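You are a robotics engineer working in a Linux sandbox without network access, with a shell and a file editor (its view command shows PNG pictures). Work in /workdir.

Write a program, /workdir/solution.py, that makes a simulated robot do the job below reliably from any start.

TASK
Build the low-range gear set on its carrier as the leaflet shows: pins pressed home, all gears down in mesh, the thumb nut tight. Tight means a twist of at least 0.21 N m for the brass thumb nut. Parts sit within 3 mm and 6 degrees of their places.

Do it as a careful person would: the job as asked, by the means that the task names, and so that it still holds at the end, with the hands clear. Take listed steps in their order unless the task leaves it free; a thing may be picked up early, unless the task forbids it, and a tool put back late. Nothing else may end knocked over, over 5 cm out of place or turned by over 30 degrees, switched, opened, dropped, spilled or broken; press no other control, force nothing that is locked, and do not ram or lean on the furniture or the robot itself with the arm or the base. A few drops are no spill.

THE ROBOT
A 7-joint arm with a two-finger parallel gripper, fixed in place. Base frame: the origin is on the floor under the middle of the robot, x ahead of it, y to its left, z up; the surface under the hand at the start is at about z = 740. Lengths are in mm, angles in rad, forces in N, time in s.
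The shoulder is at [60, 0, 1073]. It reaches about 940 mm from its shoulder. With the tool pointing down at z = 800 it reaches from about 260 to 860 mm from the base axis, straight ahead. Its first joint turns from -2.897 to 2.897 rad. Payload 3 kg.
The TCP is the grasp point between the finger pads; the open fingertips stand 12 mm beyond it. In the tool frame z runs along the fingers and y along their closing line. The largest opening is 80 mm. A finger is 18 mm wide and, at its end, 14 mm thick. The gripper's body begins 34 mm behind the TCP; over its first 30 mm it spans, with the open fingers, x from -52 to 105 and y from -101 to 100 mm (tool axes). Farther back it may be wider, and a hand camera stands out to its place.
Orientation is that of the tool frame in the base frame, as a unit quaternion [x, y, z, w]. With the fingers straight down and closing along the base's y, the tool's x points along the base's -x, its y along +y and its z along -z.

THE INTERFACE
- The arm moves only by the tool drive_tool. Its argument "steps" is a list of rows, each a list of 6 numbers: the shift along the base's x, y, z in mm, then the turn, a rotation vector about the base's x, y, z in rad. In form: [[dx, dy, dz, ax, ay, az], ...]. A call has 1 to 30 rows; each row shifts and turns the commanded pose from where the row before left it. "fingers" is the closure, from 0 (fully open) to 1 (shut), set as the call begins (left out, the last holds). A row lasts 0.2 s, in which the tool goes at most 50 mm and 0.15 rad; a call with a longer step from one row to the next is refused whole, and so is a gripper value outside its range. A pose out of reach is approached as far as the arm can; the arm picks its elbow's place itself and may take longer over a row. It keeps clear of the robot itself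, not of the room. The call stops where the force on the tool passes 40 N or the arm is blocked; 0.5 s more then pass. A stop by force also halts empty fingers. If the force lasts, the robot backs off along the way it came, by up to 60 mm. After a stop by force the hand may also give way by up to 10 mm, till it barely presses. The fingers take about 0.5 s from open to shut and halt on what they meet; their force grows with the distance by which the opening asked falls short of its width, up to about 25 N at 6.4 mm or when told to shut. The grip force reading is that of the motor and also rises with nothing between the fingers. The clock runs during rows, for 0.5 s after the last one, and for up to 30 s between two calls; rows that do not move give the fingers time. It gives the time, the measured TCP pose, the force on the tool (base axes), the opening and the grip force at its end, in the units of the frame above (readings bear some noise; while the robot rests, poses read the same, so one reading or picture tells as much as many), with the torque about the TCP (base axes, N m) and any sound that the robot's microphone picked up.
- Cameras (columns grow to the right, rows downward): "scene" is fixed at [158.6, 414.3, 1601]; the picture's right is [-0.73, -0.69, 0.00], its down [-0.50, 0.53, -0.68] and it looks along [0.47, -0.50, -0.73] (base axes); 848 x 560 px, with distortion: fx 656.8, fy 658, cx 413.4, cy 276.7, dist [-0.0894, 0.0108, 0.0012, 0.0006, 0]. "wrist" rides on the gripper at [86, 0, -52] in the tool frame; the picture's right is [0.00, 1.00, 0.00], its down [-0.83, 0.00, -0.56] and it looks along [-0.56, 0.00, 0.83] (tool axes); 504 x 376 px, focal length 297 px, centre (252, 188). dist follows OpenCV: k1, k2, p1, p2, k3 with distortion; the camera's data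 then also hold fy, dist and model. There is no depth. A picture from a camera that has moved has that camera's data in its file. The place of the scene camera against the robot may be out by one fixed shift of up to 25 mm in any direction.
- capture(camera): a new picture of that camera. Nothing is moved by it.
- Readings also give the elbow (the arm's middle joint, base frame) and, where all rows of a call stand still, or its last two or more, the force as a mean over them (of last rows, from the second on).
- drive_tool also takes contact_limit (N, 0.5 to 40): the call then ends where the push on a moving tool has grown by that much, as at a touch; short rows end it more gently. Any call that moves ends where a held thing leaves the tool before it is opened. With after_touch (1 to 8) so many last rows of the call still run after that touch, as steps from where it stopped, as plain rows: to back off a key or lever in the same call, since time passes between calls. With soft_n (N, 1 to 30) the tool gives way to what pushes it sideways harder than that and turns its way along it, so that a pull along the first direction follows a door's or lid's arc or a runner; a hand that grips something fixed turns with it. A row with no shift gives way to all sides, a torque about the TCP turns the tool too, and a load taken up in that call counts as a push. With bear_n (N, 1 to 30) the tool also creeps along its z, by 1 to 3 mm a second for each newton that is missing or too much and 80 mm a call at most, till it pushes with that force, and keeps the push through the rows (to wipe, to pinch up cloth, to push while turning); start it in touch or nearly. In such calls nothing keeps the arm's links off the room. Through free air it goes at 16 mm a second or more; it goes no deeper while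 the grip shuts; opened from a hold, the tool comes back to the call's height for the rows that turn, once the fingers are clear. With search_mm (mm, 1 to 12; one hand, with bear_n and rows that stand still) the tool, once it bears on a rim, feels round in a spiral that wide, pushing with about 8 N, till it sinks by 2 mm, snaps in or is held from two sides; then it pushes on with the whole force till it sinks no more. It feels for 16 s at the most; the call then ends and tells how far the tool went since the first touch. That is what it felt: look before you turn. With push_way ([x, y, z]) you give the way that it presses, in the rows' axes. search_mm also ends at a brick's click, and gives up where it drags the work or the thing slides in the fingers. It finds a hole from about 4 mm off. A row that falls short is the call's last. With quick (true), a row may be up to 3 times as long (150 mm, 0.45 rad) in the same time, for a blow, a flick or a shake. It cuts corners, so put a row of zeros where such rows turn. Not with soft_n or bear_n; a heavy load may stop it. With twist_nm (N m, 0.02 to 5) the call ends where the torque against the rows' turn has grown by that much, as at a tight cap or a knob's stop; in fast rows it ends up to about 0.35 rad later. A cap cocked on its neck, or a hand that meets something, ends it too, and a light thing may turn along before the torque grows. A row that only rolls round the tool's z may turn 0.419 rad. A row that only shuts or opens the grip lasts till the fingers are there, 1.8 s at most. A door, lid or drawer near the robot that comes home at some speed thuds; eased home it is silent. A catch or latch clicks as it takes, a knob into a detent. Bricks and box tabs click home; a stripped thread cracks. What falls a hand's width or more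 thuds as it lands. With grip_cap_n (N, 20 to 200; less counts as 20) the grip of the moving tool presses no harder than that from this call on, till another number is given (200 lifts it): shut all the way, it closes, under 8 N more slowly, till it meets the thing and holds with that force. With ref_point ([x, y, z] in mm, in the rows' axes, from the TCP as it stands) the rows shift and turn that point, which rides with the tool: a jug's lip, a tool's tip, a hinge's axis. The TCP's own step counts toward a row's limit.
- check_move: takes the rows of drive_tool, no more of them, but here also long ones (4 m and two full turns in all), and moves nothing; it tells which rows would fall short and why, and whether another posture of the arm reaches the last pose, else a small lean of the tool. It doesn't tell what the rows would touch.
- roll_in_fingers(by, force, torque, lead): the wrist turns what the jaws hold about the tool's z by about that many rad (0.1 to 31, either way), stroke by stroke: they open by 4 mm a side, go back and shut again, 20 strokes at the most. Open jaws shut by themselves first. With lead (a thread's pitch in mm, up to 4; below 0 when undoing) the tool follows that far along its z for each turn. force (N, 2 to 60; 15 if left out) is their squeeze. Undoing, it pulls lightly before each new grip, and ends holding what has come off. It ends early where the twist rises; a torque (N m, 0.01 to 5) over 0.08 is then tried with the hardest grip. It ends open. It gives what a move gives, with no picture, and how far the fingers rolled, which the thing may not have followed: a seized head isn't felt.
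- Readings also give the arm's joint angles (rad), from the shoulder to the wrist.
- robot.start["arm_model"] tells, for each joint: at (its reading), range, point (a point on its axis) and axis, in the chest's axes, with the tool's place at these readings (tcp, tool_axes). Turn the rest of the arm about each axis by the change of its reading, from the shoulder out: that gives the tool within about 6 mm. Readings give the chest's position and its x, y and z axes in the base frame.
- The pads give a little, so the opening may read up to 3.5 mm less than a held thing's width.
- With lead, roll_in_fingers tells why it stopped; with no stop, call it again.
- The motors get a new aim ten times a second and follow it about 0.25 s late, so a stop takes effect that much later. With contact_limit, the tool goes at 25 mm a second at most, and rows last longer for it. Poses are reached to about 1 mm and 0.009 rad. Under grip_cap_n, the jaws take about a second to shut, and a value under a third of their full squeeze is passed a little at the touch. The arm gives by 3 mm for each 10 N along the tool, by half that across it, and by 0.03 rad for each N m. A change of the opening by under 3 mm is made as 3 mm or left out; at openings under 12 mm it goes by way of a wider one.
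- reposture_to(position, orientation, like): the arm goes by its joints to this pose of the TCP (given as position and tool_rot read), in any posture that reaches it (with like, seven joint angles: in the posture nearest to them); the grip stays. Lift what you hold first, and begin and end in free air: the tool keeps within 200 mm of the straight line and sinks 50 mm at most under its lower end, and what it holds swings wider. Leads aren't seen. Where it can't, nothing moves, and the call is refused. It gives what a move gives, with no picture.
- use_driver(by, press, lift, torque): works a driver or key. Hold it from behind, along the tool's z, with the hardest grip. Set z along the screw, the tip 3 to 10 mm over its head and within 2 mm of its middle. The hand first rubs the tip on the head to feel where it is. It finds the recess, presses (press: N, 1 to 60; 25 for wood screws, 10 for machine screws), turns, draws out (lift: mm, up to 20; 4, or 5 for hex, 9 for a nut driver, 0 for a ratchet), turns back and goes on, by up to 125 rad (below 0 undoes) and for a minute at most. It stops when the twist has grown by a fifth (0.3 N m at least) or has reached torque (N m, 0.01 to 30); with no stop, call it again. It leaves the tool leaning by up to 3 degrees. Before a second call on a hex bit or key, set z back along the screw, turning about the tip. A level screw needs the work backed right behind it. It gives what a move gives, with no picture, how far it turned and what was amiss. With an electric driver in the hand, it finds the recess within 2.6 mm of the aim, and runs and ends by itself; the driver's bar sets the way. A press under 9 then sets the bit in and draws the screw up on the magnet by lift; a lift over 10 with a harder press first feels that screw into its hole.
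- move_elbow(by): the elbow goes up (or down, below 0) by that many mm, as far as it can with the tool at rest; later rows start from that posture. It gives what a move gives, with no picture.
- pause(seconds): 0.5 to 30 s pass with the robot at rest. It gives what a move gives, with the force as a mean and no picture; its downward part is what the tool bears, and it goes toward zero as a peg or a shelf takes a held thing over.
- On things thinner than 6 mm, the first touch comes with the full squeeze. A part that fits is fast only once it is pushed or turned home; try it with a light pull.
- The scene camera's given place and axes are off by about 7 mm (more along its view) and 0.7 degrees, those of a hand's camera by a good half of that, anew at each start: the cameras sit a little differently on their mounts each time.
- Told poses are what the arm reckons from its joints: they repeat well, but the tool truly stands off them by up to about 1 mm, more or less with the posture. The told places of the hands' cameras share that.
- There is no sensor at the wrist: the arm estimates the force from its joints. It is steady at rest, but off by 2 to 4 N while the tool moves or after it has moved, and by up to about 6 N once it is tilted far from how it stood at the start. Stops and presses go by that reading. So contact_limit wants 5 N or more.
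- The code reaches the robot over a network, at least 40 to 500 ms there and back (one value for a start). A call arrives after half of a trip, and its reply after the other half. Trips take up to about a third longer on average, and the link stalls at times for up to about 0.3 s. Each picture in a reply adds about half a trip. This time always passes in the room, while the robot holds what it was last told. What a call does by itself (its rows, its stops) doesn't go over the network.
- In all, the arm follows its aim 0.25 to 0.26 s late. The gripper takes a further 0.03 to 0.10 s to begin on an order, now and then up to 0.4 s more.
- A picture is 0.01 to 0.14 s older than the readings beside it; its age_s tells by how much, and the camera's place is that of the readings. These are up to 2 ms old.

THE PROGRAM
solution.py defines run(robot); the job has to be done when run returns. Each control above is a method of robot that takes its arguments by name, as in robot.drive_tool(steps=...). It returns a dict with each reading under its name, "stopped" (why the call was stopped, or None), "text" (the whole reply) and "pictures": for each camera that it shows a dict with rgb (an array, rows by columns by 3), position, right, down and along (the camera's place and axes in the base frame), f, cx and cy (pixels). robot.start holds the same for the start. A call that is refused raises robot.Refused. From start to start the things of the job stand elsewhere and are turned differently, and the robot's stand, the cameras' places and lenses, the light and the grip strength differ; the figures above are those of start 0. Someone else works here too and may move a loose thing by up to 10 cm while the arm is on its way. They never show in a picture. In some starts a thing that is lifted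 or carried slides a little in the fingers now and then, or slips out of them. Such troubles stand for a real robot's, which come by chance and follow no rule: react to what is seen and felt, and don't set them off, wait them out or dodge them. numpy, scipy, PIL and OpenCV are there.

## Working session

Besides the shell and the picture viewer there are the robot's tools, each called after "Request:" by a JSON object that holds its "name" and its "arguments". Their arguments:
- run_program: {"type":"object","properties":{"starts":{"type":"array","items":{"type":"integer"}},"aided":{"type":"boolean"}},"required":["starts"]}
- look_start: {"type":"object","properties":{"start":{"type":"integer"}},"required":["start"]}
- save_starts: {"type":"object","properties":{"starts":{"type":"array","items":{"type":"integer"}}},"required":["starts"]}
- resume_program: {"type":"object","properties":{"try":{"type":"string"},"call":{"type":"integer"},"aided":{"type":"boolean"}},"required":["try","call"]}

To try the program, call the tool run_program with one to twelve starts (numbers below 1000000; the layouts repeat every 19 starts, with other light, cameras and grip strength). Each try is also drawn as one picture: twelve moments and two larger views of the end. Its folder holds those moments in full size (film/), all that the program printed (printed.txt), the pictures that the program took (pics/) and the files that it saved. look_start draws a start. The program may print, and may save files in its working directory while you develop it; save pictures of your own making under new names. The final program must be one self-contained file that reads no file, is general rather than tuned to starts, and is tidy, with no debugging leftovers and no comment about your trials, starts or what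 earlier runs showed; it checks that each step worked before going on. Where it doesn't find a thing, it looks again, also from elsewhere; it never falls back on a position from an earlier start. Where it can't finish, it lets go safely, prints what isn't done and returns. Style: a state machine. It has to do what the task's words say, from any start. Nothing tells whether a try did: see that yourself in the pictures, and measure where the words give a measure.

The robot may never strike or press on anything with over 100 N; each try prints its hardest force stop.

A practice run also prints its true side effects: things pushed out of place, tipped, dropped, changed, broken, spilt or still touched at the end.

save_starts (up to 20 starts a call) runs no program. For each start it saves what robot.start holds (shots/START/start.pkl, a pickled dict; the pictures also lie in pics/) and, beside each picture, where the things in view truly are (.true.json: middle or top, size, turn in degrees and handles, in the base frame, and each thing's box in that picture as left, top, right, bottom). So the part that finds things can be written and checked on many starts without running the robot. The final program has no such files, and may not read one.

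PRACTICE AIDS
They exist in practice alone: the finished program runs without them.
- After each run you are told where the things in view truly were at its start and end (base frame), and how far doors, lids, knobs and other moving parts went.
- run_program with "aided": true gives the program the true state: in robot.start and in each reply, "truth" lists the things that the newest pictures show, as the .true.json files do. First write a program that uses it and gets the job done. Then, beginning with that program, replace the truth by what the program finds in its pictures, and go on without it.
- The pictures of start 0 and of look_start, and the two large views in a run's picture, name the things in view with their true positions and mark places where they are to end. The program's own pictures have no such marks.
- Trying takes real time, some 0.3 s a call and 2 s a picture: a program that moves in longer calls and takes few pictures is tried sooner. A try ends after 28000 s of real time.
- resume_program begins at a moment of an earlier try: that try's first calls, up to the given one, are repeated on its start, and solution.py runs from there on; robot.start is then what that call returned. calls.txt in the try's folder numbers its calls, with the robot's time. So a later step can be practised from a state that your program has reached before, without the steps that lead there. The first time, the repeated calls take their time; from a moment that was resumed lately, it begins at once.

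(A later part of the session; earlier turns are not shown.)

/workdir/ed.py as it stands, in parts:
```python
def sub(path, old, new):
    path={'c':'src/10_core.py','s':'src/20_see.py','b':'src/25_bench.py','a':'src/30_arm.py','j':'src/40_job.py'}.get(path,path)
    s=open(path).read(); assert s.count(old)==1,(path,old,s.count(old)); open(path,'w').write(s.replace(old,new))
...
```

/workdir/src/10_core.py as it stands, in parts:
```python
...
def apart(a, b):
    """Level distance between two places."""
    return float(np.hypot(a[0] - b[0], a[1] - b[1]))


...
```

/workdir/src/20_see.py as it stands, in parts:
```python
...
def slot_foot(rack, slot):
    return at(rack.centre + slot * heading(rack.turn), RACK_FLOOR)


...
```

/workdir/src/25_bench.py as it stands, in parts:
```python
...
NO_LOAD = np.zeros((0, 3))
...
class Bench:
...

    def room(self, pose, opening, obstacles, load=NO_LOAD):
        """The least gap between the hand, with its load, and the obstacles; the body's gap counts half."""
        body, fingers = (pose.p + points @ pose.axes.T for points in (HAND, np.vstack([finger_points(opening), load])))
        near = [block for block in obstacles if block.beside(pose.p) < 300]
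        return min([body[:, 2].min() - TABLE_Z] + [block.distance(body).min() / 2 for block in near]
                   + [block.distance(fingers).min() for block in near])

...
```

```bash
cd /workdir && cat src/40_job.py; cat spy.py mk.sh
```

```text
# ---------------------------------------------------------------- the job

class Stuck(Exception):
    """The job can't go on."""


class Job:
    """The state machine: each state is a method that returns the next one."""

    def __init__(self, robot):
        self.robot = robot
        self.arm = Arm(robot)
        self.todo = [kind for kind in BUILD_ORDER for _ in range(kind.count)]
        self.tries = Counter()
        self.bench = None
        self.carrier_views = []     # the carrier from all round, as last built up
        self.suspects = []          # places where a missing part may be
        self.loose = []             # places of the pins to be pressed
        self.part = self.grasp = self.hold = None
        self.target = self.place = None     # the part's seat, and where the arm reckons it from above
        self.upset = False          # whether the part may have shifted in the jaws

    def run(self):
        state = self.locate_carrier
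        try:
            while state:
                state = state()
        except (Stuck, self.robot.Refused) as why:
            self.give_up(why)

    # ------------------------------------------------------------ steps that the states share

    def count_try(self, what, most):
        """Counts the tries at something for the part in turn, and gives up after the most."""
        key = (what, len(self.todo))
        self.tries[key] += 1
        if self.tries[key] > most:
            raise Stuck(f"too many tries to {what}")
        return self.tries[key]

    def tidy_posture(self):
        arm, bench = self.arm, self.bench
        high = arm.aim.level(max(arm.aim.p[2], CARRY_Z + 20))
        if arm.crooked and bench.room(high.raised(-50), arm.opening, bench.obstacles()) > 10 and arm.move(high):
            arm.straighten()

    def travel(self, goal, opening):
        """Takes the empty hand to a pose; tells whether it got there."""
        up, over, goal = self.bench.route(self.arm.aim, goal, opening)
        if not self.arm.move(up, speed=120):
            return False
        self.tidy_posture()
        return self.arm.move(over, goal, opening=opening)

    def convey(self, goal):
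        """Takes the held part to a pose; tells whether both got there."""
        path = self.bench.route(self.arm.aim, goal, self.arm.opening, self.hold.points)
        return self.arm.move(*path, speed=100) and self.holding()

    def holding(self):
        return self.hold is not None and abs(self.arm.opening - self.hold.width) < 3

    def look_round(self, centre):
        """Views of the carrier from four sides."""
        arm, views = self.arm, {}
        yaws = azimuth(centre) + np.array([-1.5, 0.0, 1.5, 3.0])
        for yaw in yaws if arm.aim.yaw < yaws.mean() else yaws[::-1]:
            arm.move(Pose(at(centre, ROUND_Z), yaw), opening=MAX_OPENING)
            views[yaw] = arm.look()
        return [views[yaw] for yaw in yaws]

    def yaw_over(self, place):
        """The yaw over a pin's place that keeps the shaft on the camera's side of the hand."""
        middle = azimuth(place) + np.mean(YAW_RANGE)
        outward = np.arctan2(*(place - self.bench.centre)[1::-1])
        return middle + np.clip(wrap(outward - middle), *(YAW_RANGE - np.mean(YAW_RANGE)))

    def over_seat(self):
        """The pose that holds the part high over its seat, turned as it has to go on."""
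        kind, yaw = self.part.kind, azimuth(self.target) + np.mean(YAW_RANGE)
        if kind.count > 1:
            yaw = self.yaw_over(self.target)
        elif kind is not NUT:
            yaw += wrap(self.bench.turn - (self.hold.turn if kind is CROSS else 0) - yaw, PI / 2)
        return self.hold.pose(at(self.target, SHAFT_TOP + 20 + 0.3 * kind.radius), yaw)

    def feel_top(self, pose, opening):
        """Touches the part in its seat from above; tells how much too high it lies."""
        arm, kind = self.arm, self.part.kind
        touch = kind.seat + kind.height + FINGERTIP
        arm.move(arm.aim.level(pose.p[2]), speed=100)
        arm.move(pose, opening=opening)
        arm.lower(touch - 2, 8, 12)
        return arm.tcp[2] - touch

    # ------------------------------------------------------------ states: finding things

    def locate_carrier(self):
        """Finds the base plate, from the scene camera or else from the hand, and measures the carrier."""
        arm, tries = self.arm, self.count_try("find the carrier", 8)
        if tries == 1:
            plate = find_plate(View(self.robot.start["pictures"]["scene"]))
        else:
            towards = (-1) ** tries * ((tries - 1) // 2) * 0.7
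            arm.move(arm.aim.level(SURVEY_Z), Pose(at(SHOULDER + 450 * heading(towards), SURVEY_Z), towards))
            plate = find_plate(arm.look())
        if plate:
            towards = azimuth(plate[0])
            arm.move(Pose(at(plate[0] - 100 * heading(towards), SURVEY_Z), towards))
            overview = arm.look()
            plate = find_plate(overview)
        if not plate:
            return self.locate_carrier
        views = self.look_round(plate[0])
        centre, turn, mount, share = fit_carrier([overview] + views, plate[0])
        self.share = share
        if share < 0.35:
            return self.locate_carrier
        grey = np.median([view.sample(view.rgb, (centre + 25 * spokes(60))[None]) for view in views], (0, 1, 2))
        arm.mount, arm.cast = mount, grey / grey.mean()
        self.bench = Bench(centre, turn)
        self.carrier_views = self.look_round(centre)
        return self.survey

    def survey(self):
        """Looks the table over for the loose parts, from other places each time."""
        arm, bench = self.arm, self.bench
        shift = self.count_try("find the parts", 10) % 3 - 1
        last, views = arm.tcp, []
        arm.move(arm.aim.level(SURVEY_Z))
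        for distance, swing in SURVEY_STOPS:
            towards = azimuth(bench.centre) + swing + 0.15 * shift
            arm.move(Pose(at(SHOULDER + (distance + 25 * abs(shift)) * heading(towards), SURVEY_Z), towards),
                     opening=MAX_OPENING)
            views.append(arm.look())
            if arm.crooked:
                arm.straighten()
        bench.update(views, self.todo)
        self.suspects = [place for places in (bench.suspects(views), bench.hiding_places())
                         for place in sorted(places, key=lambda place: apart(place, last))]
        return self.examine

    def examine(self):
        """Seeks the parts that aren't standing anywhere, by close looks at where they may be."""
        arm, bench = self.arm, self.bench
        missing = bench.missing(self.todo)
        if not (missing and self.suspects):
            return self.choose
        place, reach, views = self.suspects.pop(0), 50, []
        if apart(place, bench.centre) > RIM_OUTER:
            views = [arm.look() for pose in bench.plan_views(place) if self.travel(pose, MAX_OPENING)]
            for view in views if bench.rack else ():
                discount_rack(view, bench.rack)
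        elif self.travel(Pose(at(bench.centre, CARRY_Z), azimuth(bench.centre)), MAX_OPENING):
            place, reach, views = bench.centre, 75, self.look_round(bench.centre)
            for view, earlier in zip(views, self.carrier_views):
                view.compare_with(earlier)
        fits = [fit_pose(views, kind, place, reach, bench.obstacles()) for kind in missing if views]
        part = max(fits, key=lambda fit: fit.score, default=None)
        self.seen = part
        if part is None or part.score < 0.42:
            return self.examine
        for seat in bench.free_seats(part.kind) if part.kind is self.todo[0] and part.axis[2] > 0.98 else ():
            if apart(part.foot, seat) < 3.5 and part.foot[2] < seat[2] + 14:
                self.part, self.target, self.place = part, seat, seat
                return self.adopt
        bench.parts.append(part)
        return self.examine

    def doubt(self):
        """The part isn't as it seemed: has its place examined."""
        self.bench.parts.remove(self.part)
        self.suspects = [at(self.part.middle, TABLE_Z + 10)]
        return self.examine

    def choose(self):
        """Chooses the next part in the leaflet's order: a fallen one first, then the easiest."""
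        if not self.todo:
            return self.finish
        plans = [(part, self.bench.plan_grasp(part)) for part in self.bench.parts if part.kind is self.todo[0]]
        plans = [(part, grasp) for part, grasp in plans if grasp]
        if not plans:
            self.bench.parts = [part for part in self.bench.parts if part.kind is not self.todo[0]]
            return self.survey
        self.part, self.grasp = max(plans, key=lambda plan: 40 * (plan[0].stray or plan[0] is self.part)
                                    + min(plan[1].room, 10) - 20 * abs(plan[1].pose.lean))
        return self.sight

    def sight(self):
        """Goes over the part and measures its place afresh."""
        self.count_try("get hold of the part", 20)
        arm, bench, part, kind = self.arm, self.bench, self.part, self.part.kind
        if not self.travel(self.grasp.pose.raised(95 if kind is RING else 50), self.grasp.opening):
            return self.survey
        if part.stray:
            return self.pick
        view = arm.look()
        if part.slot is not None:
            rack, share = fit_rack([view], bench.rack)
            part.foot = slot_foot(rack, part.slot)
            if share < 0.3 or not is_racked([view], part):
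                return self.survey
        else:
            seen = [p for p in find_parts(view, kind, part.foot, 20)
                    if p.score > kind.likeness and apart(p.foot, part.foot) < 12]
            if not seen:
                return self.doubt
            part.foot, part.turn = seen[0].foot, seen[0].turn
            refine(view, part)
        self.grasp = self.grasp._replace(pose=self.grasp.pinch.pose(self.grasp.pose.lean))
        return self.pick

    # ------------------------------------------------------------ states: handling a part

    def pick(self):
        """Grips the part and lifts it; one that doesn't then hang upright is first set down again."""
        arm, (pinch, pose, opening, _) = self.arm, self.grasp
        part = pinch.part
        arm.move(pose.raised(30), speed=120)
        if arm.lower(pose.p[2], 8) and arm.tcp[2] > pose.p[2] + 3:
            return self.doubt
        arm.set_opening(0)
        if not -3 - 2 * part.stray < arm.opening - pinch.width < 3 + 5 * part.stray:
            arm.set_opening(opening)
            return self.doubt
        offset = (part.foot - arm.tcp) @ arm.axes
        offset[1] = -RING_WALL if part.kind is RING else 0.0
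        self.hold = Hold(offset, part.turn - arm.measured().yaw, (part.points - arm.tcp) @ arm.axes, arm.opening)
        self.upset = part.stray and part.foot[2] > TABLE_Z and part.axis[2] == 1
        self.bench.parts.remove(self.part)
        if not (arm.move(pose.raised(25), speed=60) and self.holding()):
            return self.recover
        return self.park if pose.lean or part.axis[2] < 1 or self.upset else self.carry

    def park(self):
        """Sets the held part down on the open table, to take it anew."""
        arm, kind = self.arm, self.part.kind
        pose, spot = self.bench.plan_parking(self.grasp, self.hold)
        if pose.lean < -0.7:
            if not self.convey(Pose(at(pose.p, SHAFT_TOP), pose.yaw)):
                return self.recover
            self.tidy_posture()
        if not self.convey(pose.raised(22)):
            return self.recover
        arm.lower(pose.p[2] - 1, 6, 10)
        arm.set_opening(self.grasp.opening)
        self.part, self.hold = Part(kind, spot, self.hold.turn + pose.yaw), None
        self.bench.parts.append(self.part)
        stands = self.grasp.pinch.parking(self.grasp.pose.lean)[1]
        return self.choose if stands and not (self.upset and kind in (PIN, BUSH)) else self.doubt

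    def recover(self):
        """The part has slipped or met something: parks it or, if it is gone, seeks it."""
        self.count_try("carry the part", 10)
        self.upset = True
        if self.holding():
            return self.park
        self.arm.set_opening(self.grasp.opening)
        self.hold = None
        return self.survey

    def carry(self):
        """Carries the part low over the table, and rises only beside the carrier."""
        bench, kind = self.bench, self.part.kind
        self.target = bench.free_seats(kind)[0]
        over = self.over_seat()
        share = min((PLATE_HALF + 50 + kind.radius) / max(apart(self.part.foot, bench.centre), 1), 1)
        beside = self.hold.pose(at(bench.centre + share * (self.part.foot - bench.centre), TABLE_Z), over.yaw)
        low = bench.route(self.arm.aim, beside, self.arm.opening, self.hold.points)[1]
        return self.align if self.convey(low) and self.convey(over) else self.recover

    def align(self):
        """Measures the carrier from where the hand is, and brings the part just over its seat."""
        arm, bench, kind = self.arm, self.bench, self.part.kind
        self.place = self.target + refit_carrier(arm.look(), bench.centre) - bench.centre
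        near = self.hold.pose(at(self.place, kind.entry + 20), arm.aim.yaw)
        return self.fit if arm.move(near, speed=100) and self.holding() else self.recover

    def fit(self):
        """Lowers the held part as far as the hand can go, feeling for the hole or the mesh on the way."""
        arm, kind = self.arm, self.part.kind
        grip, yaw = self.hold.offset[2], arm.aim.yaw
        lowest = kind.seat + grip - 1.5
        enough = kind.seat + grip + min(11, 0.55 * (kind.entry - kind.seat))
        if kind.count == 1 and lowest < OVER_SHAFT_Z:
            lowest, enough = OVER_SHAFT_Z, OVER_SHAFT_Z + 1.5
        if kind is NUT:
            enough = SHAFT_TOP + grip - 3
        for twist in (0, 1, -1, 0.5, -0.5) if kind in (PLANET, RING) else (0, 0):
            if twist:
                arm.move(arm.aim.level(max(arm.tcp[2] + 3, PIN_TOP - 6 + grip)), speed=40)
                arm.move(self.hold.pose(self.place, yaw + 2.1 * twist / kind.radius).level(arm.aim.p[2]))
            arm.lower(lowest, 10, 12)
            if arm.tcp[2] > kind.entry + grip + 6:
                break
            if arm.tcp[2] > enough and kind is not RING and self.holding():
                arm.feel_in(10)
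            if not self.holding():
                break
            if arm.tcp[2] < enough:
                arm.set_opening(kind.width + 9)
                return self.tighten if kind is NUT else self.check_seat
        return self.recover

    def adopt(self):
        """A part has fallen onto its own seat: goes over it as if it had just been put there."""
        kind = self.part.kind
        self.hold = Hold(np.array([0, -RING_WALL * (kind is RING), kind.grip]), 0.0, kind.shell(), kind.width)
        return self.check_seat if self.travel(self.over_seat(), kind.width + 9) else self.survey

    def check_seat(self):
        """Feels whether the part lies in its seat, and takes hold of it again if it doesn't."""
        arm, bench, kind = self.arm, self.bench, self.part.kind
        held, highs = arm.aim, [0.0]
        if kind is RING:
            across = Pose(2 * self.place - held.p, held.yaw)
            highs = [self.feel_top(pose.level(CLEAR_Z), 0) for pose in (across, held)]
        elif kind in (SUN, PLANET, CROSS, NUT):
            highs = [self.feel_top(held.raised(20), 21)]
        self.highs = highs
        arm.move(arm.aim.level(CLEAR_Z), speed=100)
        if max(highs) > 2:
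            self.count_try("seat the part", 5)
            arm.set_opening(kind.width + 9)
            if kind is NUT:
                return self.tighten
            arm.lower(max(kind.seat + highs[-1] + self.hold.offset[2], OVER_SHAFT_Z * (kind.count == 1)), 8)
            arm.set_opening(0)
            arm.move(arm.aim.level(max(arm.tcp[2], PIN_TOP - 6 + kind.grip)), speed=30)
            return self.fit
        bench.fitted.append(Part(kind, self.target, bench.turn))
        self.todo.pop(0)
        self.hold = None
        if kind is PIN or "pop" in arm.heard or not self.todo:
            self.loose = [self.target] if kind in (PIN, BUSH) else list(pin_places(bench.centre, bench.turn))
        return self.press_pins

    def press_pins(self):
        """Presses new pins, and those that may have popped loose, home with the shut fingers."""
        arm = self.arm
        arm.heard.clear()
        if not self.loose:
            return self.record
        place = self.loose[-1]
        depth, slant = PRESSES[(self.count_try(f"press pin {len(self.loose)} home", 30) - 1) % len(PRESSES)]
        top = Pose(at(place, PIN_TOP + FINGERTIP), self.yaw_over(place))
        over, under = (top._replace(p=top.p + by * (UP + slant * heading(azimuth(place)))) for by in (5, -depth))
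        arm.move(over.level(CLEAR_Z), opening=0)
        arm.move(over, speed=60)
        arm.push(under, 36, 8)
        home = arm.tcp[2] < top.p[2] + 1.5 or "snap" in arm.heard
        arm.move(over.level(CLEAR_Z), speed=100)
        if home and "pop" not in arm.heard:
            self.loose.pop()
        return self.press_pins

    def record(self):
        """Notes how the carrier looks now, so that a part that falls into it can be told from the rest."""
        if self.todo:
            self.carrier_views = self.look_round(self.bench.centre)
        return self.choose

    def tighten(self):
        """Runs the nut down, pulls it firm with the hardest grip, and tries whether it bears the twist."""
        arm, tries = self.arm, self.count_try("tighten the nut", 8)
        grip = Pose(at(self.place, NUT.seat + NUT.grip + 0.5), azimuth(self.place) + np.mean(YAW_RANGE))
        arm.move(grip.raised(9 if tries == 1 else 6))
        if not arm.screw() and tries < 3:
            return self.tighten
        met = [arm.twist(grip, NUT.width + 9, torque) for torque in (NUT_FIRM, NUT_FIRM, NUT_PROOF, NUT_PROOF)]
        return self.check_seat if all(met[2:]) else self.tighten

    # ------------------------------------------------------------ ends

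    def finish(self):
        self.arm.move(self.arm.aim.level(SURVEY_Z))
        print("The gear set is built.")

    def give_up(self, why):
        """Puts down what the hand holds, moves clear and tells what is left."""
        with suppress(self.robot.Refused):
            if self.holding():
                self.park()
            self.arm.set_opening(min(self.arm.opening + 9, MAX_OPENING))
            self.arm.move(self.arm.aim.level(SURVEY_Z))
        left = [f"{count} x {kind.name} to fit" for kind, count in Counter(self.todo).items()]
        print(f"Stopped: {why}. Not done:", ", ".join(left + ["pins to press home"] * bool(self.loose)))


def run(robot):
    Job(robot).run()

import pickle as _pk, time as _tm, traceback as _tb
np.set_printoptions(precision=1, suppress=True, linewidth=200)
class Spy:
    def __init__(s, r):
        s._r = r; s.start = r.start; s.Refused = r.Refused; s.log = []; s.tag = ''; s.info = {}; s.truth = []; s._add('start', {}, r.start)
    def _add(s, name, kw, rep):
        d = {k: v for k, v in rep.items() if k != 'pictures'}
        d['pictures'] = {c: {**p, 'rgb': cv2.imencode('.png', np.asarray(p['rgb']))[1]} for c, p in rep.get('pictures', {}).items()}
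        d['info'] = _pk.loads(_pk.dumps(s.info))
        if name == 'reposture_to': print('      ok reposture', np.array(rep['position']) - kw['position'], s.log[-1][3].get('joint angles'), rep['joint angles'], rep['time_s'] - s.log[-1][3].get('time_s', 0))
        if name == 'capture': s.truth = rep.get('truth') or []; s.at = s.last
        if 'tool_rot' in rep: s.last = rep
        s.log.append((name, s.tag, kw, d))
        if name != 'start' and (rep.get('stopped') or 'heard' in rep.get('text', '')):
            print('      #%d' % (len(s.log) - 1), {k: v for k, v in kw.items() if k != 'steps'}, rep.get('position'), rep.get('contact_force'), rep.get('grip_width'), str(rep['stopped']).split(': ')[-1].replace('the force on the tool ','')[:30], rep.get('heard', ''))
    def __getattr__(s, name):
        f = getattr(s._r, name)
        def g(**kw):
            rep = f(**kw); s._add(name, kw, rep); return rep
        return g
    def nearest(s, kind, ref):
        T = sorted([t for t in s.truth if t['name'] == _NM.get(kind.name, kind.name)], key=lambda t: np.linalg.norm(t['centre'] - ref))
        return T[0] if T else None
_NM = {'pin': 'planet pin', 'bush': 'bronze bush', 'thumb nut': 'brass thumb nut'}
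def _inhand(job):
    arm = job.arm; ref = np.array(job.robot.at['position']) + arm.axes @ job.hold.offset + job.part.kind.height / 2 * UP
    t = job.robot.nearest(job.part.kind, ref)
    return ((t['centre'] - ref) @ arm.axes, t['tilt']) if t else (np.zeros(3), -1)
def _blk(b): return b and (b.centre, b.top, b.half, b.turn, b.radius, b.wedge)
HOOK = None
def run(robot):
    spy = Spy(robot); job = Job(spy); state = job.locate_carrier; arm = job.arm
    def info():
        B = job.bench
        spy.info = dict(mount=arm.mount, cast=arm.cast, kind=job.part and job.part.kind.name, foot=job.part and job.part.foot, hold=job.hold and tuple(job.hold)[:2], target=job.target, centre=B and B.centre, turn=B and B.turn, left=len(job.todo))
        if B and B.table and spy.tag in ('survey', 'examine', 'sight', 'pick'):
            spy.info.update(table=_blk(B.table), leaflet=_blk(B.leaflet), rack=_blk(B.rack), parts=[(p.kind.name, p.foot, p.turn, p.score, p.slot, p.stray, p.axis) for p in B.parts], fitted=[(p.kind.name, p.foot) for p in B.fitted], suspects=job.suspects, todo=[k.name for k in job.todo])
    try:
        while state:
            name = spy.tag = state.__name__; info(); job.seen = job.pressed = job.highs = None
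            print('%4.0f #%d' % (arm.reading['time_s'], len(spy.log) - 1), name, job.todo[0].name if job.todo else '', len(job.todo), *((job.part.foot, np.array([*job.grasp.pose[1:], job.grasp.room])) if name == 'pick' else (job.hold.offset, arm.opening) if name in ('carry', 'fit', 'park') else ()))
            state = state(); nxt = state and state.__name__
            if name == 'align': print('      truth inhand %s tilt %d' % _inhand(job))
            if job.seen:
                p = job.seen; t = spy.nearest(p.kind, p.middle)
                print('      seen', p.kind.name, p.middle, 'tilt %.0f score %.2f' % (np.degrees(np.arccos(p.axis[2])), p.score), 'true', t and (t['centre'], t['tilt']))
            if name == 'locate_carrier': print('      ok share', job.share)
            if job.pressed: print('      ok press', job.pressed['position'][2], job.pressed['contact_force'][2])
            if job.highs and job.highs != [0.0]: print('      ok highs' if max(job.highs) < 2 else '      HIGH', np.array(job.highs))
            if nxt == 'recover' and arm.opening < 3:
                spy.tag = 'x_lost'; spy.capture(camera='scene'); known = [p.middle for p in job.bench.parts + job.bench.fitted]
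                print('      FELL', [(t['centre'], t['tilt']) for t in spy.truth if t['name'] == _NM.get(job.part.kind.name, job.part.kind.name) and all(np.linalg.norm(t['centre'] - k) > 8 for k in known)], 'from', job.part.foot, 'centre', job.bench.centre)
            if len(spy.log) > 2600: print('too long'); break
            if HOOK: state = HOOK(job, name, state)
    except Exception: print(_tb.format_exc())
    finally:
        _pk.dump(spy.log, open('log.pkl', 'wb')); print(' ' * 3000)
cd /workdir; cat src/*.py spy.py > solution.py; python3 -c "import solution"
```

```bash
cd /workdir && sed -n 290,385p src/10_core.py; sed -n 1,75p src/20_see.py
```

```text
        shift = steps[inner + 8] + 0.125 * (before - after) / np.minimum(before - 2 * top + after, -1e-6)
        pixels = pixels + np.where(found, shift, 0)[:, None] * normals
        return pixels, normals, found & (map_coordinates(self.free, pixels.T[::-1], order=0) > 0)


def fit_edges(model, start, reaches, spread=None):
    """Fits the parameters of `model`, which yields (view, edge) pairs, to the pictures.

    Returns them with the share of the edges' points that lie on an edge in the pictures.
    """
    start = values = np.array(start, float)
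    spread = np.full(len(start), 30.0) if spread is None else np.array(spread, float)
    for reach in reaches:
        traces = [view.trace(edge, reach) for view, edge in model(values)]

        def misses(trial):
            gaps = [((view.project(edge.points) - pixels) * normals).sum(1)[found]
                    for (view, edge), (pixels, normals, found) in zip(model(trial), traces)]
            return np.concatenate(gaps + [0.3 * (trial - start) / spread])

        result = least_squares(misses, values, loss="cauchy", f_scale=0.2 * reach, x_scale=spread, max_nfev=15)
        values = result.x
    hits = np.count_nonzero(np.abs(result.fun[:-len(start)]) < 0.8)
    return values, hits / sum(len(found) for _, _, found in traces)


def level_grid(centre, half, step):
    """A square of level points about a centre; x runs down its rows, y along its columns."""
    ticks = np.arange(-round(half / step), round(half / step) + 1) * step
    return centre + np.stack(np.broadcast_arrays(ticks[:, None], ticks[None], 0.0), -1)


# ---------------------------------------------------------------- finding the carrier

def find_plate(view):
    """Middle and turn of the red base plate, or None."""
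    r, g, b = cv2.split(cv2.GaussianBlur(view.rgb, (0, 0), 0.8))
    red = ((r > 1.6 * g + 5) & (r > 1.6 * b + 5) & (g < 1.6 * b + 5)) * view.free
    step = 2.0
    grid = level_grid(at(SHOULDER + [400, 0, 0], PLATE_Z), 900, step)
    mask = (view.sample(red.astype(np.float32), grid) > 0.5).astype(np.uint8)
    _, labels = cv2.connectedComponents(cv2.dilate(mask, np.ones((3, 3), np.uint8)))
    sizes = np.bincount(labels[mask > 0], minlength=1) * step ** 2
    for label in np.argsort(-sizes)[:6]:
        if sizes[label] < 4000:
            break
        points = grid[(labels == label) & (mask > 0)][:, :2].astype(np.float32)
        turns = np.arange(0, PI / 2, 0.01)
        spans = np.stack([points @ heading(turns + k * PI / 2)[:, :2].T for k in range(2)])
        low, high = spans.min(1), spans.max(1)
        on_border = ((spans < low[:, None] + 5) | (spans > high[:, None] - 5)).sum((0, 1))
        k = on_border.argmax()
        if np.abs(high[:, k] - low[:, k] - 2 * PLATE_HALF).max() < 22:
            middle = (high[:, k] + low[:, k]) / 2
            return at(middle @ heading([turns[k], turns[k] + PI / 2]), DISC_Z), turns[k]
    return None


def pin_places(centre, turn):
    return centre + PIN_CIRCLE * heading(turn + PI / 4 + np.arange(4) * PI / 2)


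def carrier_edges(view, centre, turn):
    yield circle(at(centre, RIM_Z), RIM_INNER, BRIGHT, 90)
    yield circle(at(centre, RIM_Z), RIM_OUTER, -BRIGHT, 90)
    yield circle(at(centre, DISC_Z), DISC_R, -BRIGHT, 90)
    for hole in pin_places(at(centre, DISC_Z), turn):
        yield circle(hole, HOLE_R, BRIGHT, 24)


def fit_carrier(views, centre):
    """Finds the bare carrier and the hand camera's mount together from views all round it."""
    turns = np.arange(0, PI / 2, 0.02)
    holes = np.array([pin_places(centre, turn) for turn in turns])
    shade = sum(view.sample(cv2.GaussianBlur(view.rgb, (0, 0), 4), holes).sum((1, 2)) for view in views)
    turn = turns[shade.argmin()]

    def model(values):
        for view in views:
            view.remount(values[3:])
            for edge in carrier_edges(view, values[:2], values[2]):
                yield view, edge

    values, share = fit_edges(model, np.r_[centre[:2], turn, np.zeros(6)], (14, 9, 5, 3, 2, 1.5),
                              spread=[20, 20, 0.2, 4, 4, 4, 7, 7, 7])
    return at(values, DISC_Z), values[2], values[3:], share


def refit_carrier(view, centre):
    """The carrier's middle as the arm reckons it in its present posture."""
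    def model(values):
        return [(view, circle(at(values, RIM_Z), RIM_INNER, BRIGHT, 90)),
                (view, circle(at(values, RIM_Z), RIM_OUTER, -BRIGHT, 90))]

    values, share = fit_edges(model, centre[:2], (4, 2.5, 1.5), spread=[1, 1])
    return at(values, DISC_Z) if share > 0.25 and apart(values, centre) < 2 else centre

# ---------------------------------------------------------------- the bench and what stands on it

@dataclass
class Block:
    """An upright obstacle: a rectangle, widened by `radius`, less a round `hole`; a wedge rises along its x."""
    centre: np.ndarray
    top: float
    half: tuple = (0.0, 0.0)
    turn: float = 0.0
    radius: float = 0.0
    wedge: bool = False
    hole: float = -np.inf

    def local(self, points):
        return (points - self.centre) @ heading([self.turn, self.turn + PI / 2]).T

    def beside(self, points):
        """Level distance from its outline, below 0 inside."""
        over = np.abs(self.local(points)) - self.half
        out = np.linalg.norm(np.maximum(over, 0), axis=-1) + np.minimum(over.max(-1), 0)
        return np.maximum(out - self.radius, self.hole - out)

    def corners(self, grown):
        """Points round its foot and its top, `grown` outside it."""
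        local = np.sign(spokes(16) + 1e-6)[:, :2] * self.half + (self.radius + grown) * spokes(16)[:, :2]
        foot = at(self.centre, TABLE_Z) + local @ heading([self.turn, self.turn + PI / 2])
        return np.vstack([foot, foot[(local[:, 0] > 0) | (not self.wedge)] + (self.top - TABLE_Z) * UP])

    def distance(self, points):
        above = points[..., 2] - self.top
        if self.wedge:
            slope = np.arctan2(self.top - TABLE_Z, 2 * self.half[0])
            above = above * np.cos(slope) + (self.half[0] - self.local(points)[..., 0]) * np.sin(slope)
        return np.maximum(self.beside(points), above)


def mosaic(views, name, grid):
    """A colour class on a level grid: its mean and its peak over the views that show each point."""
    seen = np.array([view.sample(view.free, grid) > 0.99 for view in views])
    values = np.array([view.sample(view.classes[name], grid) for view in views]) * seen
    return (values.sum(0) / np.maximum(seen.sum(0), 1)).astype(np.float32), values.max(0)


def match_rectangle(image, grid, half, turns):
    """The rectangle that is high inside and low around: its middle, turn and contrast."""
    step = grid[0, 1, 1] - grid[0, 0, 1]
    patch = level_grid(np.zeros(3), np.hypot(*half) + 20, step)
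    best = (None, 0.0, -np.inf)
    for turn in turns:
        gap = Block(np.zeros(3), 0, half, turn).beside(patch)
        inside, around = (gap < 0) & (gap > -22), (gap > 0) & (gap < 16)
        score = cv2.filter2D(image, -1, (inside / inside.sum() - around / around.sum()).astype(np.float32))
        if score.max() > best[2]:
            best = (grid.reshape(-1, 3)[score.argmax()], turn, score.max())
    return best


def find_table(views, centre, forward):
    """The outline of the mat, and the leaflet's stand on it (or None)."""
    grid = level_grid(at(centre, TABLE_Z), 900, 5.0)
    mat = mosaic(views, "mat", grid)[1]
    _, labels = cv2.connectedComponents(cv2.morphologyEx(
        (mat > 0.6).astype(np.uint8), cv2.MORPH_OPEN, np.ones((5, 5), np.uint8)))
    axes = heading([forward, forward + PI / 2])
    spans = grid[labels == np.bincount(labels.ravel())[1:].argmax() + 1] @ axes.T
    low, high = np.percentile(spans, [0.05, 99.95], axis=0)
    table = Block(at((low + high) / 2 @ axes, TABLE_Z), TABLE_Z, tuple((high - low) / 2), forward)
    covered = np.where(table.beside(grid) < 0, 1 - mat, 0.4).astype(np.float32)
    middle, turn, contrast = match_rectangle(covered, grid, LEAFLET_HALF, forward + np.arange(-0.5, 0.5, 0.02))
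    return table, fit_leaflet(views, middle, turn) if contrast > 0.35 else None


def fit_leaflet(views, middle, turn):
    """Fits the leaflet's stand to the lower edge and the two sides of its sloping face."""
```

```bash
cd /workdir && cat ed.py rep.py lg.py t11.py dev.py exp2.py t22.py last.sh
```

```text
def sub(path, old, new):
    path={'c':'src/10_core.py','s':'src/20_see.py','b':'src/25_bench.py','a':'src/30_arm.py','j':'src/40_job.py'}.get(path,path)
    s=open(path).read(); assert s.count(old)==1,(path,old,s.count(old)); open(path,'w').write(s.replace(old,new))
def between(path, a, b, new):
    path={'c':'src/10_core.py','s':'src/20_see.py','b':'src/25_bench.py','a':'src/30_arm.py','j':'src/40_job.py'}.get(path,path)
    s=open(path).read(); i=s.index(a); k=s.index(b,i) if b else len(s); open(path,'w').write(s[:i]+new+s[k:])
import sys,glob,re
# compact report: only unusual events
for d in sorted(sum([glob.glob('/workdir/runs/'+a+('' if '_' in a else '_*')) for a in sys.argv[1:]],[])):
    print('==',d[14:]); cur=''; out=[]; pops={}
    for l in open(d+'/printed.txt'):
        l=l.rstrip()
        if not l: continue
        m=re.match(r' *(\d+) #(\d+) (\w+) (.*?) ?(\d+)( |$)',l)
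        if m:
            st,kind,left=m[3],m[4].replace(' gear','').split(' ')[-1],m[5]; cur=f'{st} {kind}{left}'
            if st not in('locate_carrier','calibrate','choose','sight','pick','carry','align','fit','check_seat','press_pins','tighten','finish','record','examine') and not(st=='survey' and int(m[2])<14): print(f'  #{m[2]} {cur}')
            continue
        s=l.strip()
        if s.startswith('truth'):
            v=[float(x) for x in re.findall(r'-?\d+\.?\d*',s.split('[')[1])]
            if max(map(abs,v[:3]))>2.4 or v[3]>2: print('  ',cur,s[6:])
        elif s.startswith('refit') or s.startswith('ok '): pass
        elif s.startswith('#'):
            if 'pop' in s: pops.setdefault(st+' '+kind,[]).append(s.split()[0])
            if 'changed by' in s or 'None' in s or 'twist at the wrist' in s: continue
            print('  ',cur,re.sub(r"[{}',]",'',s)[:150])
        else: print('  ',cur,s[:170])
    print('   pops:',{k:' '.join(v) for k,v in pops.items()})
from dev import *
for a in sys.argv[1:]:
    d,lo,hi=a.split(':'); L=pickle.load(open('runs/'+d+'/log.pkl','rb')); print(d)
    for i in range(int(lo),int(hi)+1):
        n,t,kw,r=L[i]
        if 'position' not in r: print(i,t,n); continue
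        A=Rotation.from_quat(r['tool_rot']).as_matrix()
        print(i,t,len(kw.get('steps',[])),r['position'],'y%.2f l%.2f'%(np.arctan2(-A[0,1],A[1,1]),np.arctan2(-A[2,0],-A[2,2])),np.round(r['joint angles'],1).tolist(),r['contact_force'],r['grip_width'],(r['stopped'] or '')[18:50],r.get('heard',''),[k+str(r[k]) for k in r if 'short' in k or 'reach' in k] or '')
from dev import *
ims=[];lab=[]
for a in sys.argv[1:]:
    d,*ii=a.split(':'); V=load('runs/'+d)
    for i in ii:
        v=min(V,key=lambda v:abs(v.i-int(i))+(v.cam!='wrist')*.5); ims.append(cv2.resize(bgr(v),(504,376))); lab.append(f'{d} {v.i} {v.tag}')
mont(ims,4,'v/a.png',.75,lab)
import glob,pickle,time,sys
from mont import mont
for _f in sorted(glob.glob('/workdir/src/*.py')): exec(compile(open(_f).read(),_f,'exec'))
np.set_printoptions(precision=2,suppress=True,linewidth=170)
KN={k.name:k for k in BUILD_ORDER}
TN={'pin':'planet pin','bush':'bronze bush','thumb nut':'brass thumb nut'}
def load(d,mount=None,cast=1.):
    L=pickle.load(open(d+'/log.pkl','rb')); out=[]; st=None; auto=mount is None
    for i,(name,tag,kw,r) in enumerate(L):
        if 'position' in r: st=r
        inf=r.get('info') or {}
        if auto and inf: mount,cast=inf['mount'],inf['cast']
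        for c,p in r['pictures'].items():
            v=View({**p,'rgb':cv2.imdecode(p['rgb'],1)},mount if c=='wrist' else None,cast if c=='wrist' else 1.); v.cam=c; v.tag=tag; v.truth=r.get('truth'); v.st=st; v.i=i; v.info=inf; v.kind=KN.get(inf.get('kind'))
            v.tcp=np.array(st['position']); v.tool=Rotation.from_quat(st['tool_rot']).as_matrix()
            if c=='wrist': v.hide_fingers(v.tcp,v.tool,st['grip_width'])
            out.append(v)
    return out
def bgr(v): return v.rgb[...,::-1].clip(0,255).astype(np.uint8).copy()
def dots(im,v,X,s=1,col=(0,255,0)):
    for u in v.project(np.reshape(X,(-1,3))): cv2.circle(im,tuple(((u+.5)*s-.5).round().astype(int).tolist()),1 if s>1 else 0,col,-1)
def drawmap(B,g=None,c=None,half=300,s=.8):
    c=B.centre if c is None else c; grid=level_grid(at(c,740),half,1/s); im=np.full(grid.shape,255,np.uint8)
    for b in B.obstacles(): im[b.beside(grid)<0]=(200,200,200) if b.wedge else (0,0,0) if b.top>2000 else (255-int(2*(b.top-740)),120,60)
    if g:
        for P,col in((HAND[HAND[:,2]>-60],(0,0,255)),(finger_points(g.opening),(0,160,0))):
            for q in g.pose.p+P@g.pose.axes.T: cv2.circle(im,tuple(((q-grid[0,0])[1::-1]*s).astype(int).tolist()),0,col,-1)
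    return im[::-1,::-1].copy()
NT={TN.get(k.name,k.name):k for k in BUILD_ORDER}
def bench_of(inf):
    B=Bench(inf['centre'],inf['turn'])
    for k in ('table','leaflet','rack'): setattr(B,k,inf.get(k) and Block(*inf[k]))
    B.parts=[Part(KN[p[0]],*p[1:]) for p in inf.get('parts',[])]; B.fitted=[Part(KN[p[0]],p[1]) for p in inf.get('fitted',[])]
    return B
def groups(V,tag='examine'):
    G=[]
    for v in V:
        if v.tag!=tag or v.cam!='wrist': continue
        if G and v.i-G[-1][-1].i<=4 and len(v.info.get('suspects',[]))==len(G[-1][-1].info.get('suspects',[])): G[-1].append(v)
        else: G.append([v])
    return G

import random as _rnd
SEQ = [PIN, BUSH, PLANET, NUT, SUN]
def HOOK(job, name, state):
    arm = job.arm
    if name == 'locate_carrier':
        job.seq = list(SEQ); job.todo.sort(key=lambda k: k is not job.seq[0]); job.dropped = False
    if name == 'survey' and not hasattr(job, 'felt'):
        job.felt = True; g = job.bench.plan_grasp(job.bench.parts[0]); _, spot = job.bench.plan_parking(g, Hold(0, 0, np.array([[0, 0, 42.]])))
        for lean in (0, .25, .42):
            job.travel(Pose(at(spot, 765), azimuth(spot), lean), 27); arm.lower(748, 5, 5); print('touch', lean, arm.tcp, arm.reading['contact_force'])
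    if len(job.robot.log) > 600: return None
    if name == 'park':
        job.robot.tag = 'x_parked'; arm.look(); t = job.robot.nearest(job.part.kind, job.part.foot)
        print('      parked', job.part.foot, t and (t['centre'], t['tilt']), 'aim', arm.aim.p, np.round(arm.aim[1:], 2).tolist(), arm.reading['joint angles'])
    if name == 'pick' and state.__name__ == 'park':
        job.robot.tag = 'x_lifted'; arm.look(); t = job.robot.nearest(job.part.kind, arm.tcp)
        print('      lifted', arm.opening, t and ((t['centre'] - arm.tcp) @ arm.axes, t['tilt']), 'model', job.hold.points.mean(0))
    if name == 'pick' and state.__name__ == 'carry':
        job.tries.clear()
        pose, spot = job.bench.plan_parking(job.grasp, job.hold)
        if job.dropped:
            job.robot.tag = 'x_again'; arm.look(); print('      RECOVERED %s tilt %d' % _inhand(job))
            job.dropped = False; job.seq.pop(0)
            if not job.seq: job.park(); return None
            job.park(); job.todo.sort(key=lambda k: k is not job.seq[0]); return job.choose
        job.dropped = True
        job.convey(Pose(at(spot, 900), pose.yaw)); arm.move(Pose(at(spot, 900), pose.yaw, -1.2), Pose(at(spot, 810), pose.yaw, -1.2))
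        arm.set_opening(job.grasp.opening)
        return job.lost
    return state
from dev import *
for d in sorted(glob.glob('runs/025_*')):
    V=load(d); v=[v for v in V if v.tag=='sight'][0]; B=Bench(v.info['centre'],v.info['turn']); B0=bench_of(v.info)
    t0=time.time(); B.update([v for v in V if v.tag=='survey'][:7],[k for k in BUILD_ORDER for _ in range(k.count)]); t1=time.time()
    t=[t for u in V for t in (u.truth or []) if 'leaflet' in t['name']]
    G=[(p.kind.name,B.plan_grasp(p)) for p in B.parts]
    print(d[9:],len(B.parts),B.leaflet.centre[:2],'%.3f'%B.leaflet.turn,t and (t[0]['centre'][:2],t[0]['yaw']),'%.1f %.1f s'%(t1-t0,time.time()-t1),[(n,g and np.array([g.pose.yaw,g.pose.lean,g.room,stretch(g.pose)]).round(2).tolist()) for n,g in G if not g or g.room<5 or g.pose.lean<-.5])
ls -d /workdir/runs/* | tail -1
```

```bash
cd /workdir && python3 - <<'E'
from ed import *
sub('b','''    def room(self, pose, opening, obstacles, load=NO_LOAD):''','''    def hiding_places(self):
        """Places where a fallen part may lie on, in or behind something else."""
        places = [self.centre] + [slot_foot(self.rack, slot) for slot in (-45, 45) if self.rack]
        for part in sorted(self.parts, key=lambda part: -part.kind.radius):
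            if all(apart(part.middle, place) > 45 for place in places):
                places.append(part.middle)
        return places

    def room(self, pose, opening, obstacles, load=NO_LOAD):''')
E
sh mk.sh
```

```text
(no output)
```

Request:
{"name": "run_program", "arguments": {"starts": [3,5,12,17], "aided": true}}

```text
start 3: the program ran to its end; ended at 1183 s after 542 calls; force stops 1, the hardest at 40 N; side effects: none; picture: runs/029_start3/film.png
truly, at the start (base frame, mm): bronze bush middle [576.0, -193.0, 756.0], turned -49.0 degrees; planet gear middle [467.0, -39.0, 750.0], turned 166.0 degrees; bronze bush middle [506.0, -169.0, 756.0], turned -87.0 degrees; planet gear middle [782.0, 26.0, 750.0], turned 82.0 degrees; bronze bush middle [634.0, -173.0, 756.0], turned -179.0 degrees; planet gear middle [496.0, -107.0, 750.0], turned 175.0 degrees; bronze bush middle [671.0, -214.0, 756.0], turned 5.0 degrees; planet gear middle [604.0, -428.0, 750.0], turned 83.0 degrees; thrust bearing middle [891.0, 288.0, 745.0], turned 71.0 degrees; sun gear middle [707.0, 198.0, 750.0], turned 130.0 degrees; ring gear middle [586.0, 191.0, 750.0], turned -91.0 degrees; carrier cross middle [636.0, 415.0, 752.0], turned 38.0 degrees; planet pin middle [757.0, -142.0, 770.0], turned -84.0 degrees; planet pin middle [762.0, -185.0, 770.0], turned -84.0 degrees; planet pin middle [767.0, -229.0, 770.0], turned -84.0 degrees; planet pin middle [771.0, -273.0, 770.0], turned -84.0 degrees
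truly, at the end (base frame, mm): planet gear middle [638.0, -9.0, 800.0], turned 142.0 degrees; planet gear middle [638.0, 48.0, 800.0], turned 124.0 degrees; planet gear middle [581.0, 48.0, 800.0], turned -54.0 degrees; planet gear middle [582.0, -8.0, 800.0], turned -37.0 degrees; sun gear middle [610.0, 20.0, 800.0], turned -164.0 degrees; ring gear middle [609.0, 19.0, 800.0], turned -26.0 degrees; carrier cross middle [610.0, 20.0, 824.0], turned 90.0 degrees; planet pin middle [638.0, 48.0, 796.0], turned -31.0 degrees; planet pin middle [582.0, 48.0, 796.0], turned 80.0 degrees; planet pin middle [582.0, -8.0, 796.0], turned 146.0 degrees; planet pin middle [638.0, -8.0, 796.0], turned -95.0 degrees; brass thumb nut middle [610.0, 20.0, 844.0], turned -56.0 degrees; leaflet middle [929.0, 19.0, 873.0], turned -90.0 degrees; pin holder middle [765.0, -207.0, 750.0], turned -84.0 degrees

start 5: the program ran to its end; ended at 1576 s after 643 calls; force stops 0; side effects: none; picture: runs/029_start5/film.png
truly, at the start (base frame, mm): bronze bush middle [341.0, 432.0, 756.0], turned -9.0 degrees; planet gear middle [477.0, 194.0, 750.0], turned 164.0 degrees; bronze bush middle [427.0, 314.0, 756.0], turned 107.0 degrees; planet gear middle [822.0, 412.0, 750.0], turned -57.0 degrees; bronze bush middle [570.0, 352.0, 756.0], turned 12.0 degrees; planet gear middle [756.0, 511.0, 750.0], turned 7.0 degrees; bronze bush middle [565.0, 246.0, 756.0], turned 161.0 degrees; planet gear middle [840.0, 268.0, 750.0], turned -157.0 degrees; thrust bearing middle [427.0, 658.0, 745.0], turned -108.0 degrees; sun gear middle [510.0, 620.0, 750.0], turned -129.0 degrees; ring gear middle [244.0, 548.0, 750.0], turned -165.0 degrees; carrier cross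 middle [119.0, 791.0, 752.0], turned -102.0 degrees; planet pin middle [654.0, 422.0, 770.0], turned -42.0 degrees; planet pin middle [687.0, 393.0, 770.0], turned -42.0 degrees; planet pin middle [719.0, 363.0, 770.0], turned -42.0 degrees; planet pin middle [752.0, 334.0, 770.0], turned -42.0 degrees
truly, at the end (base frame, mm): planet gear middle [492.0, 482.0, 800.0], turned 147.0 degrees; planet gear middle [413.0, 481.0, 800.0], turned 3.0 degrees; bronze bush middle [453.0, 441.0, 796.0], turned -110.0 degrees; planet gear middle [453.0, 521.0, 800.0], turned 137.0 degrees; planet gear middle [453.0, 441.0, 800.0], turned -11.0 degrees; sun gear middle [452.0, 481.0, 800.0], turned -27.0 degrees; ring gear middle [452.0, 480.0, 800.0], turned -101.0 degrees; carrier cross middle [453.0, 481.0, 824.0], turned -45.0 degrees; planet pin middle [453.0, 521.0, 796.0], turned 11.0 degrees; planet pin middle [413.0, 481.0, 796.0], turned 126.0 degrees; planet pin middle [493.0, 481.0, 796.0], turned -53.0 degrees; brass thumb nut middle [453.0, 481.0, 844.0], turned 155.0 degrees; leaflet middle [615.0, 732.0, 873.0], turned -46.0 degrees; pin holder middle [703.0, 378.0, 750.0], turned -42.0 degrees

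start 12: the program ran to its end; ended at 1549 s after 656 calls; force stops 1, the hardest at 40 N; side effects: none; picture: runs/029_start12/film.png
truly, at the start (base frame, mm): bronze bush middle [651.0, -178.0, 756.0], turned 131.0 degrees; planet gear middle [778.0, -295.0, 750.0], turned -78.0 degrees; bronze bush middle [666.0, -70.0, 756.0], turned 165.0 degrees; planet gear middle [562.0, -118.0, 750.0], turned -7.0 degrees; bronze bush middle [619.0, -35.0, 756.0], turned -34.0 degrees; planet gear middle [867.0, -200.0, 750.0], turned -26.0 degrees; bronze bush middle [551.0, -15.0, 756.0], turned -5.0 degrees; planet gear middle [790.0, -198.0, 750.0], turned -50.0 degrees; thrust bearing middle [757.0, 22.0, 745.0], turned 12.0 degrees; sun gear middle [763.0, 173.0, 750.0], turned -53.0 degrees; ring gear middle [569.0, 289.0, 750.0], turned -2.0 degrees; carrier cross middle [534.0, 440.0, 752.0], turned 17.0 degrees; planet pin middle [720.0, -39.0, 770.0], turned -90.0 degrees; planet pin middle [720.0, -83.0, 770.0], turned -90.0 degrees; planet pin middle [720.0, -127.0, 770.0], turned -90.0 degrees; planet pin middle [720.0, -171.0, 770.0], turned -90.0 degrees
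truly, at the end (base frame, mm): planet gear middle [639.0, 92.0, 800.0], turned -91.0 degrees; bronze bush middle [639.0, 92.0, 796.0], turned -42.0 degrees; planet gear middle [582.0, 91.0, 800.0], turned -158.0 degrees; planet gear middle [582.0, 148.0, 800.0], turned 180.0 degrees; bronze bush middle [582.0, 148.0, 796.0], turned 103.0 degrees; planet gear middle [638.0, 149.0, 800.0], turned 21.0 degrees; sun gear middle [610.0, 120.0, 800.0], turned 175.0 degrees; ring gear middle [610.0, 120.0, 800.0], turned 62.0 degrees; carrier cross middle [610.0, 120.0, 824.0], turned 0.0 degrees; planet pin middle [582.0, 148.0, 796.0], turned 57.0 degrees; planet pin middle [582.0, 92.0, 796.0], turned 171.0 degrees; planet pin middle [638.0, 92.0, 796.0], turned -89.0 degrees; planet pin middle [638.0, 148.0, 796.0], turned -6.0 degrees; brass thumb nut middle [610.0, 120.0, 844.0], turned 40.0 degrees; leaflet middle [919.0, 120.0, 873.0], turned -90.0 degrees; pin holder middle [720.0, -105.0, 750.0], turned -90.0 degrees

start 17: the program ran to its end; ended at 1547 s after 623 calls; force stops 0; side effects: none; picture: runs/029_start17/film.png
truly, at the start (base frame, mm): bronze bush middle [773.0, 18.0, 756.0], turned 96.0 degrees; planet gear middle [539.0, -137.0, 750.0], turned 20.0 degrees; bronze bush middle [486.0, 18.0, 756.0], turned -81.0 degrees; planet gear middle [468.0, 86.0, 750.0], turned 86.0 degrees; bronze bush middle [813.0, -223.0, 756.0], turned -103.0 degrees; planet gear middle [617.0, -103.0, 750.0], turned 176.0 degrees; bronze bush middle [698.0, -414.0, 756.0], turned 158.0 degrees; planet gear middle [614.0, -353.0, 750.0], turned 73.0 degrees; thrust bearing middle [709.0, 260.0, 745.0], turned -112.0 degrees; sun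 gear middle [721.0, 180.0, 750.0], turned -100.0 degrees; ring gear middle [557.0, 222.0, 750.0], turned -104.0 degrees; carrier cross middle [803.0, 368.0, 752.0], turned 127.0 degrees; planet pin middle [717.0, -121.0, 770.0], turned -99.0 degrees; planet pin middle [710.0, -165.0, 770.0], turned -99.0 degrees; planet pin middle [703.0, -208.0, 770.0], turned -99.0 degrees; planet pin middle [696.0, -251.0, 770.0], turned -99.0 degrees
truly, at the end (base frame, mm): planet gear middle [583.0, 49.0, 800.0], turned 129.0 degrees; planet gear middle [582.0, -9.0, 800.0], turned -86.0 degrees; bronze bush middle [582.0, 49.0, 796.0], turned 35.0 degrees; planet gear middle [638.0, 49.0, 800.0], turned 163.0 degrees; planet gear middle [639.0, -8.0, 800.0], turned 50.0 degrees; sun gear middle [610.0, 20.0, 800.0], turned -23.0 degrees; ring gear middle [609.0, 19.0, 800.0], turned -39.0 degrees; carrier cross middle [610.0, 20.0, 824.0], turned -90.0 degrees; planet pin middle [638.0, 48.0, 796.0], turned -43.0 degrees; planet pin middle [582.0, 48.0, 796.0], turned 79.0 degrees; planet pin middle [582.0, -8.0, 796.0], turned 147.0 degrees; planet pin middle [638.0, -8.0, 796.0], turned -101.0 degrees; brass thumb nut middle [610.0, 20.0, 844.0], turned 81.0 degrees; leaflet middle [923.0, 23.0, 873.0], turned -89.0 degrees; pin holder middle [706.0, -186.0, 750.0], turned -99.0 degrees
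```

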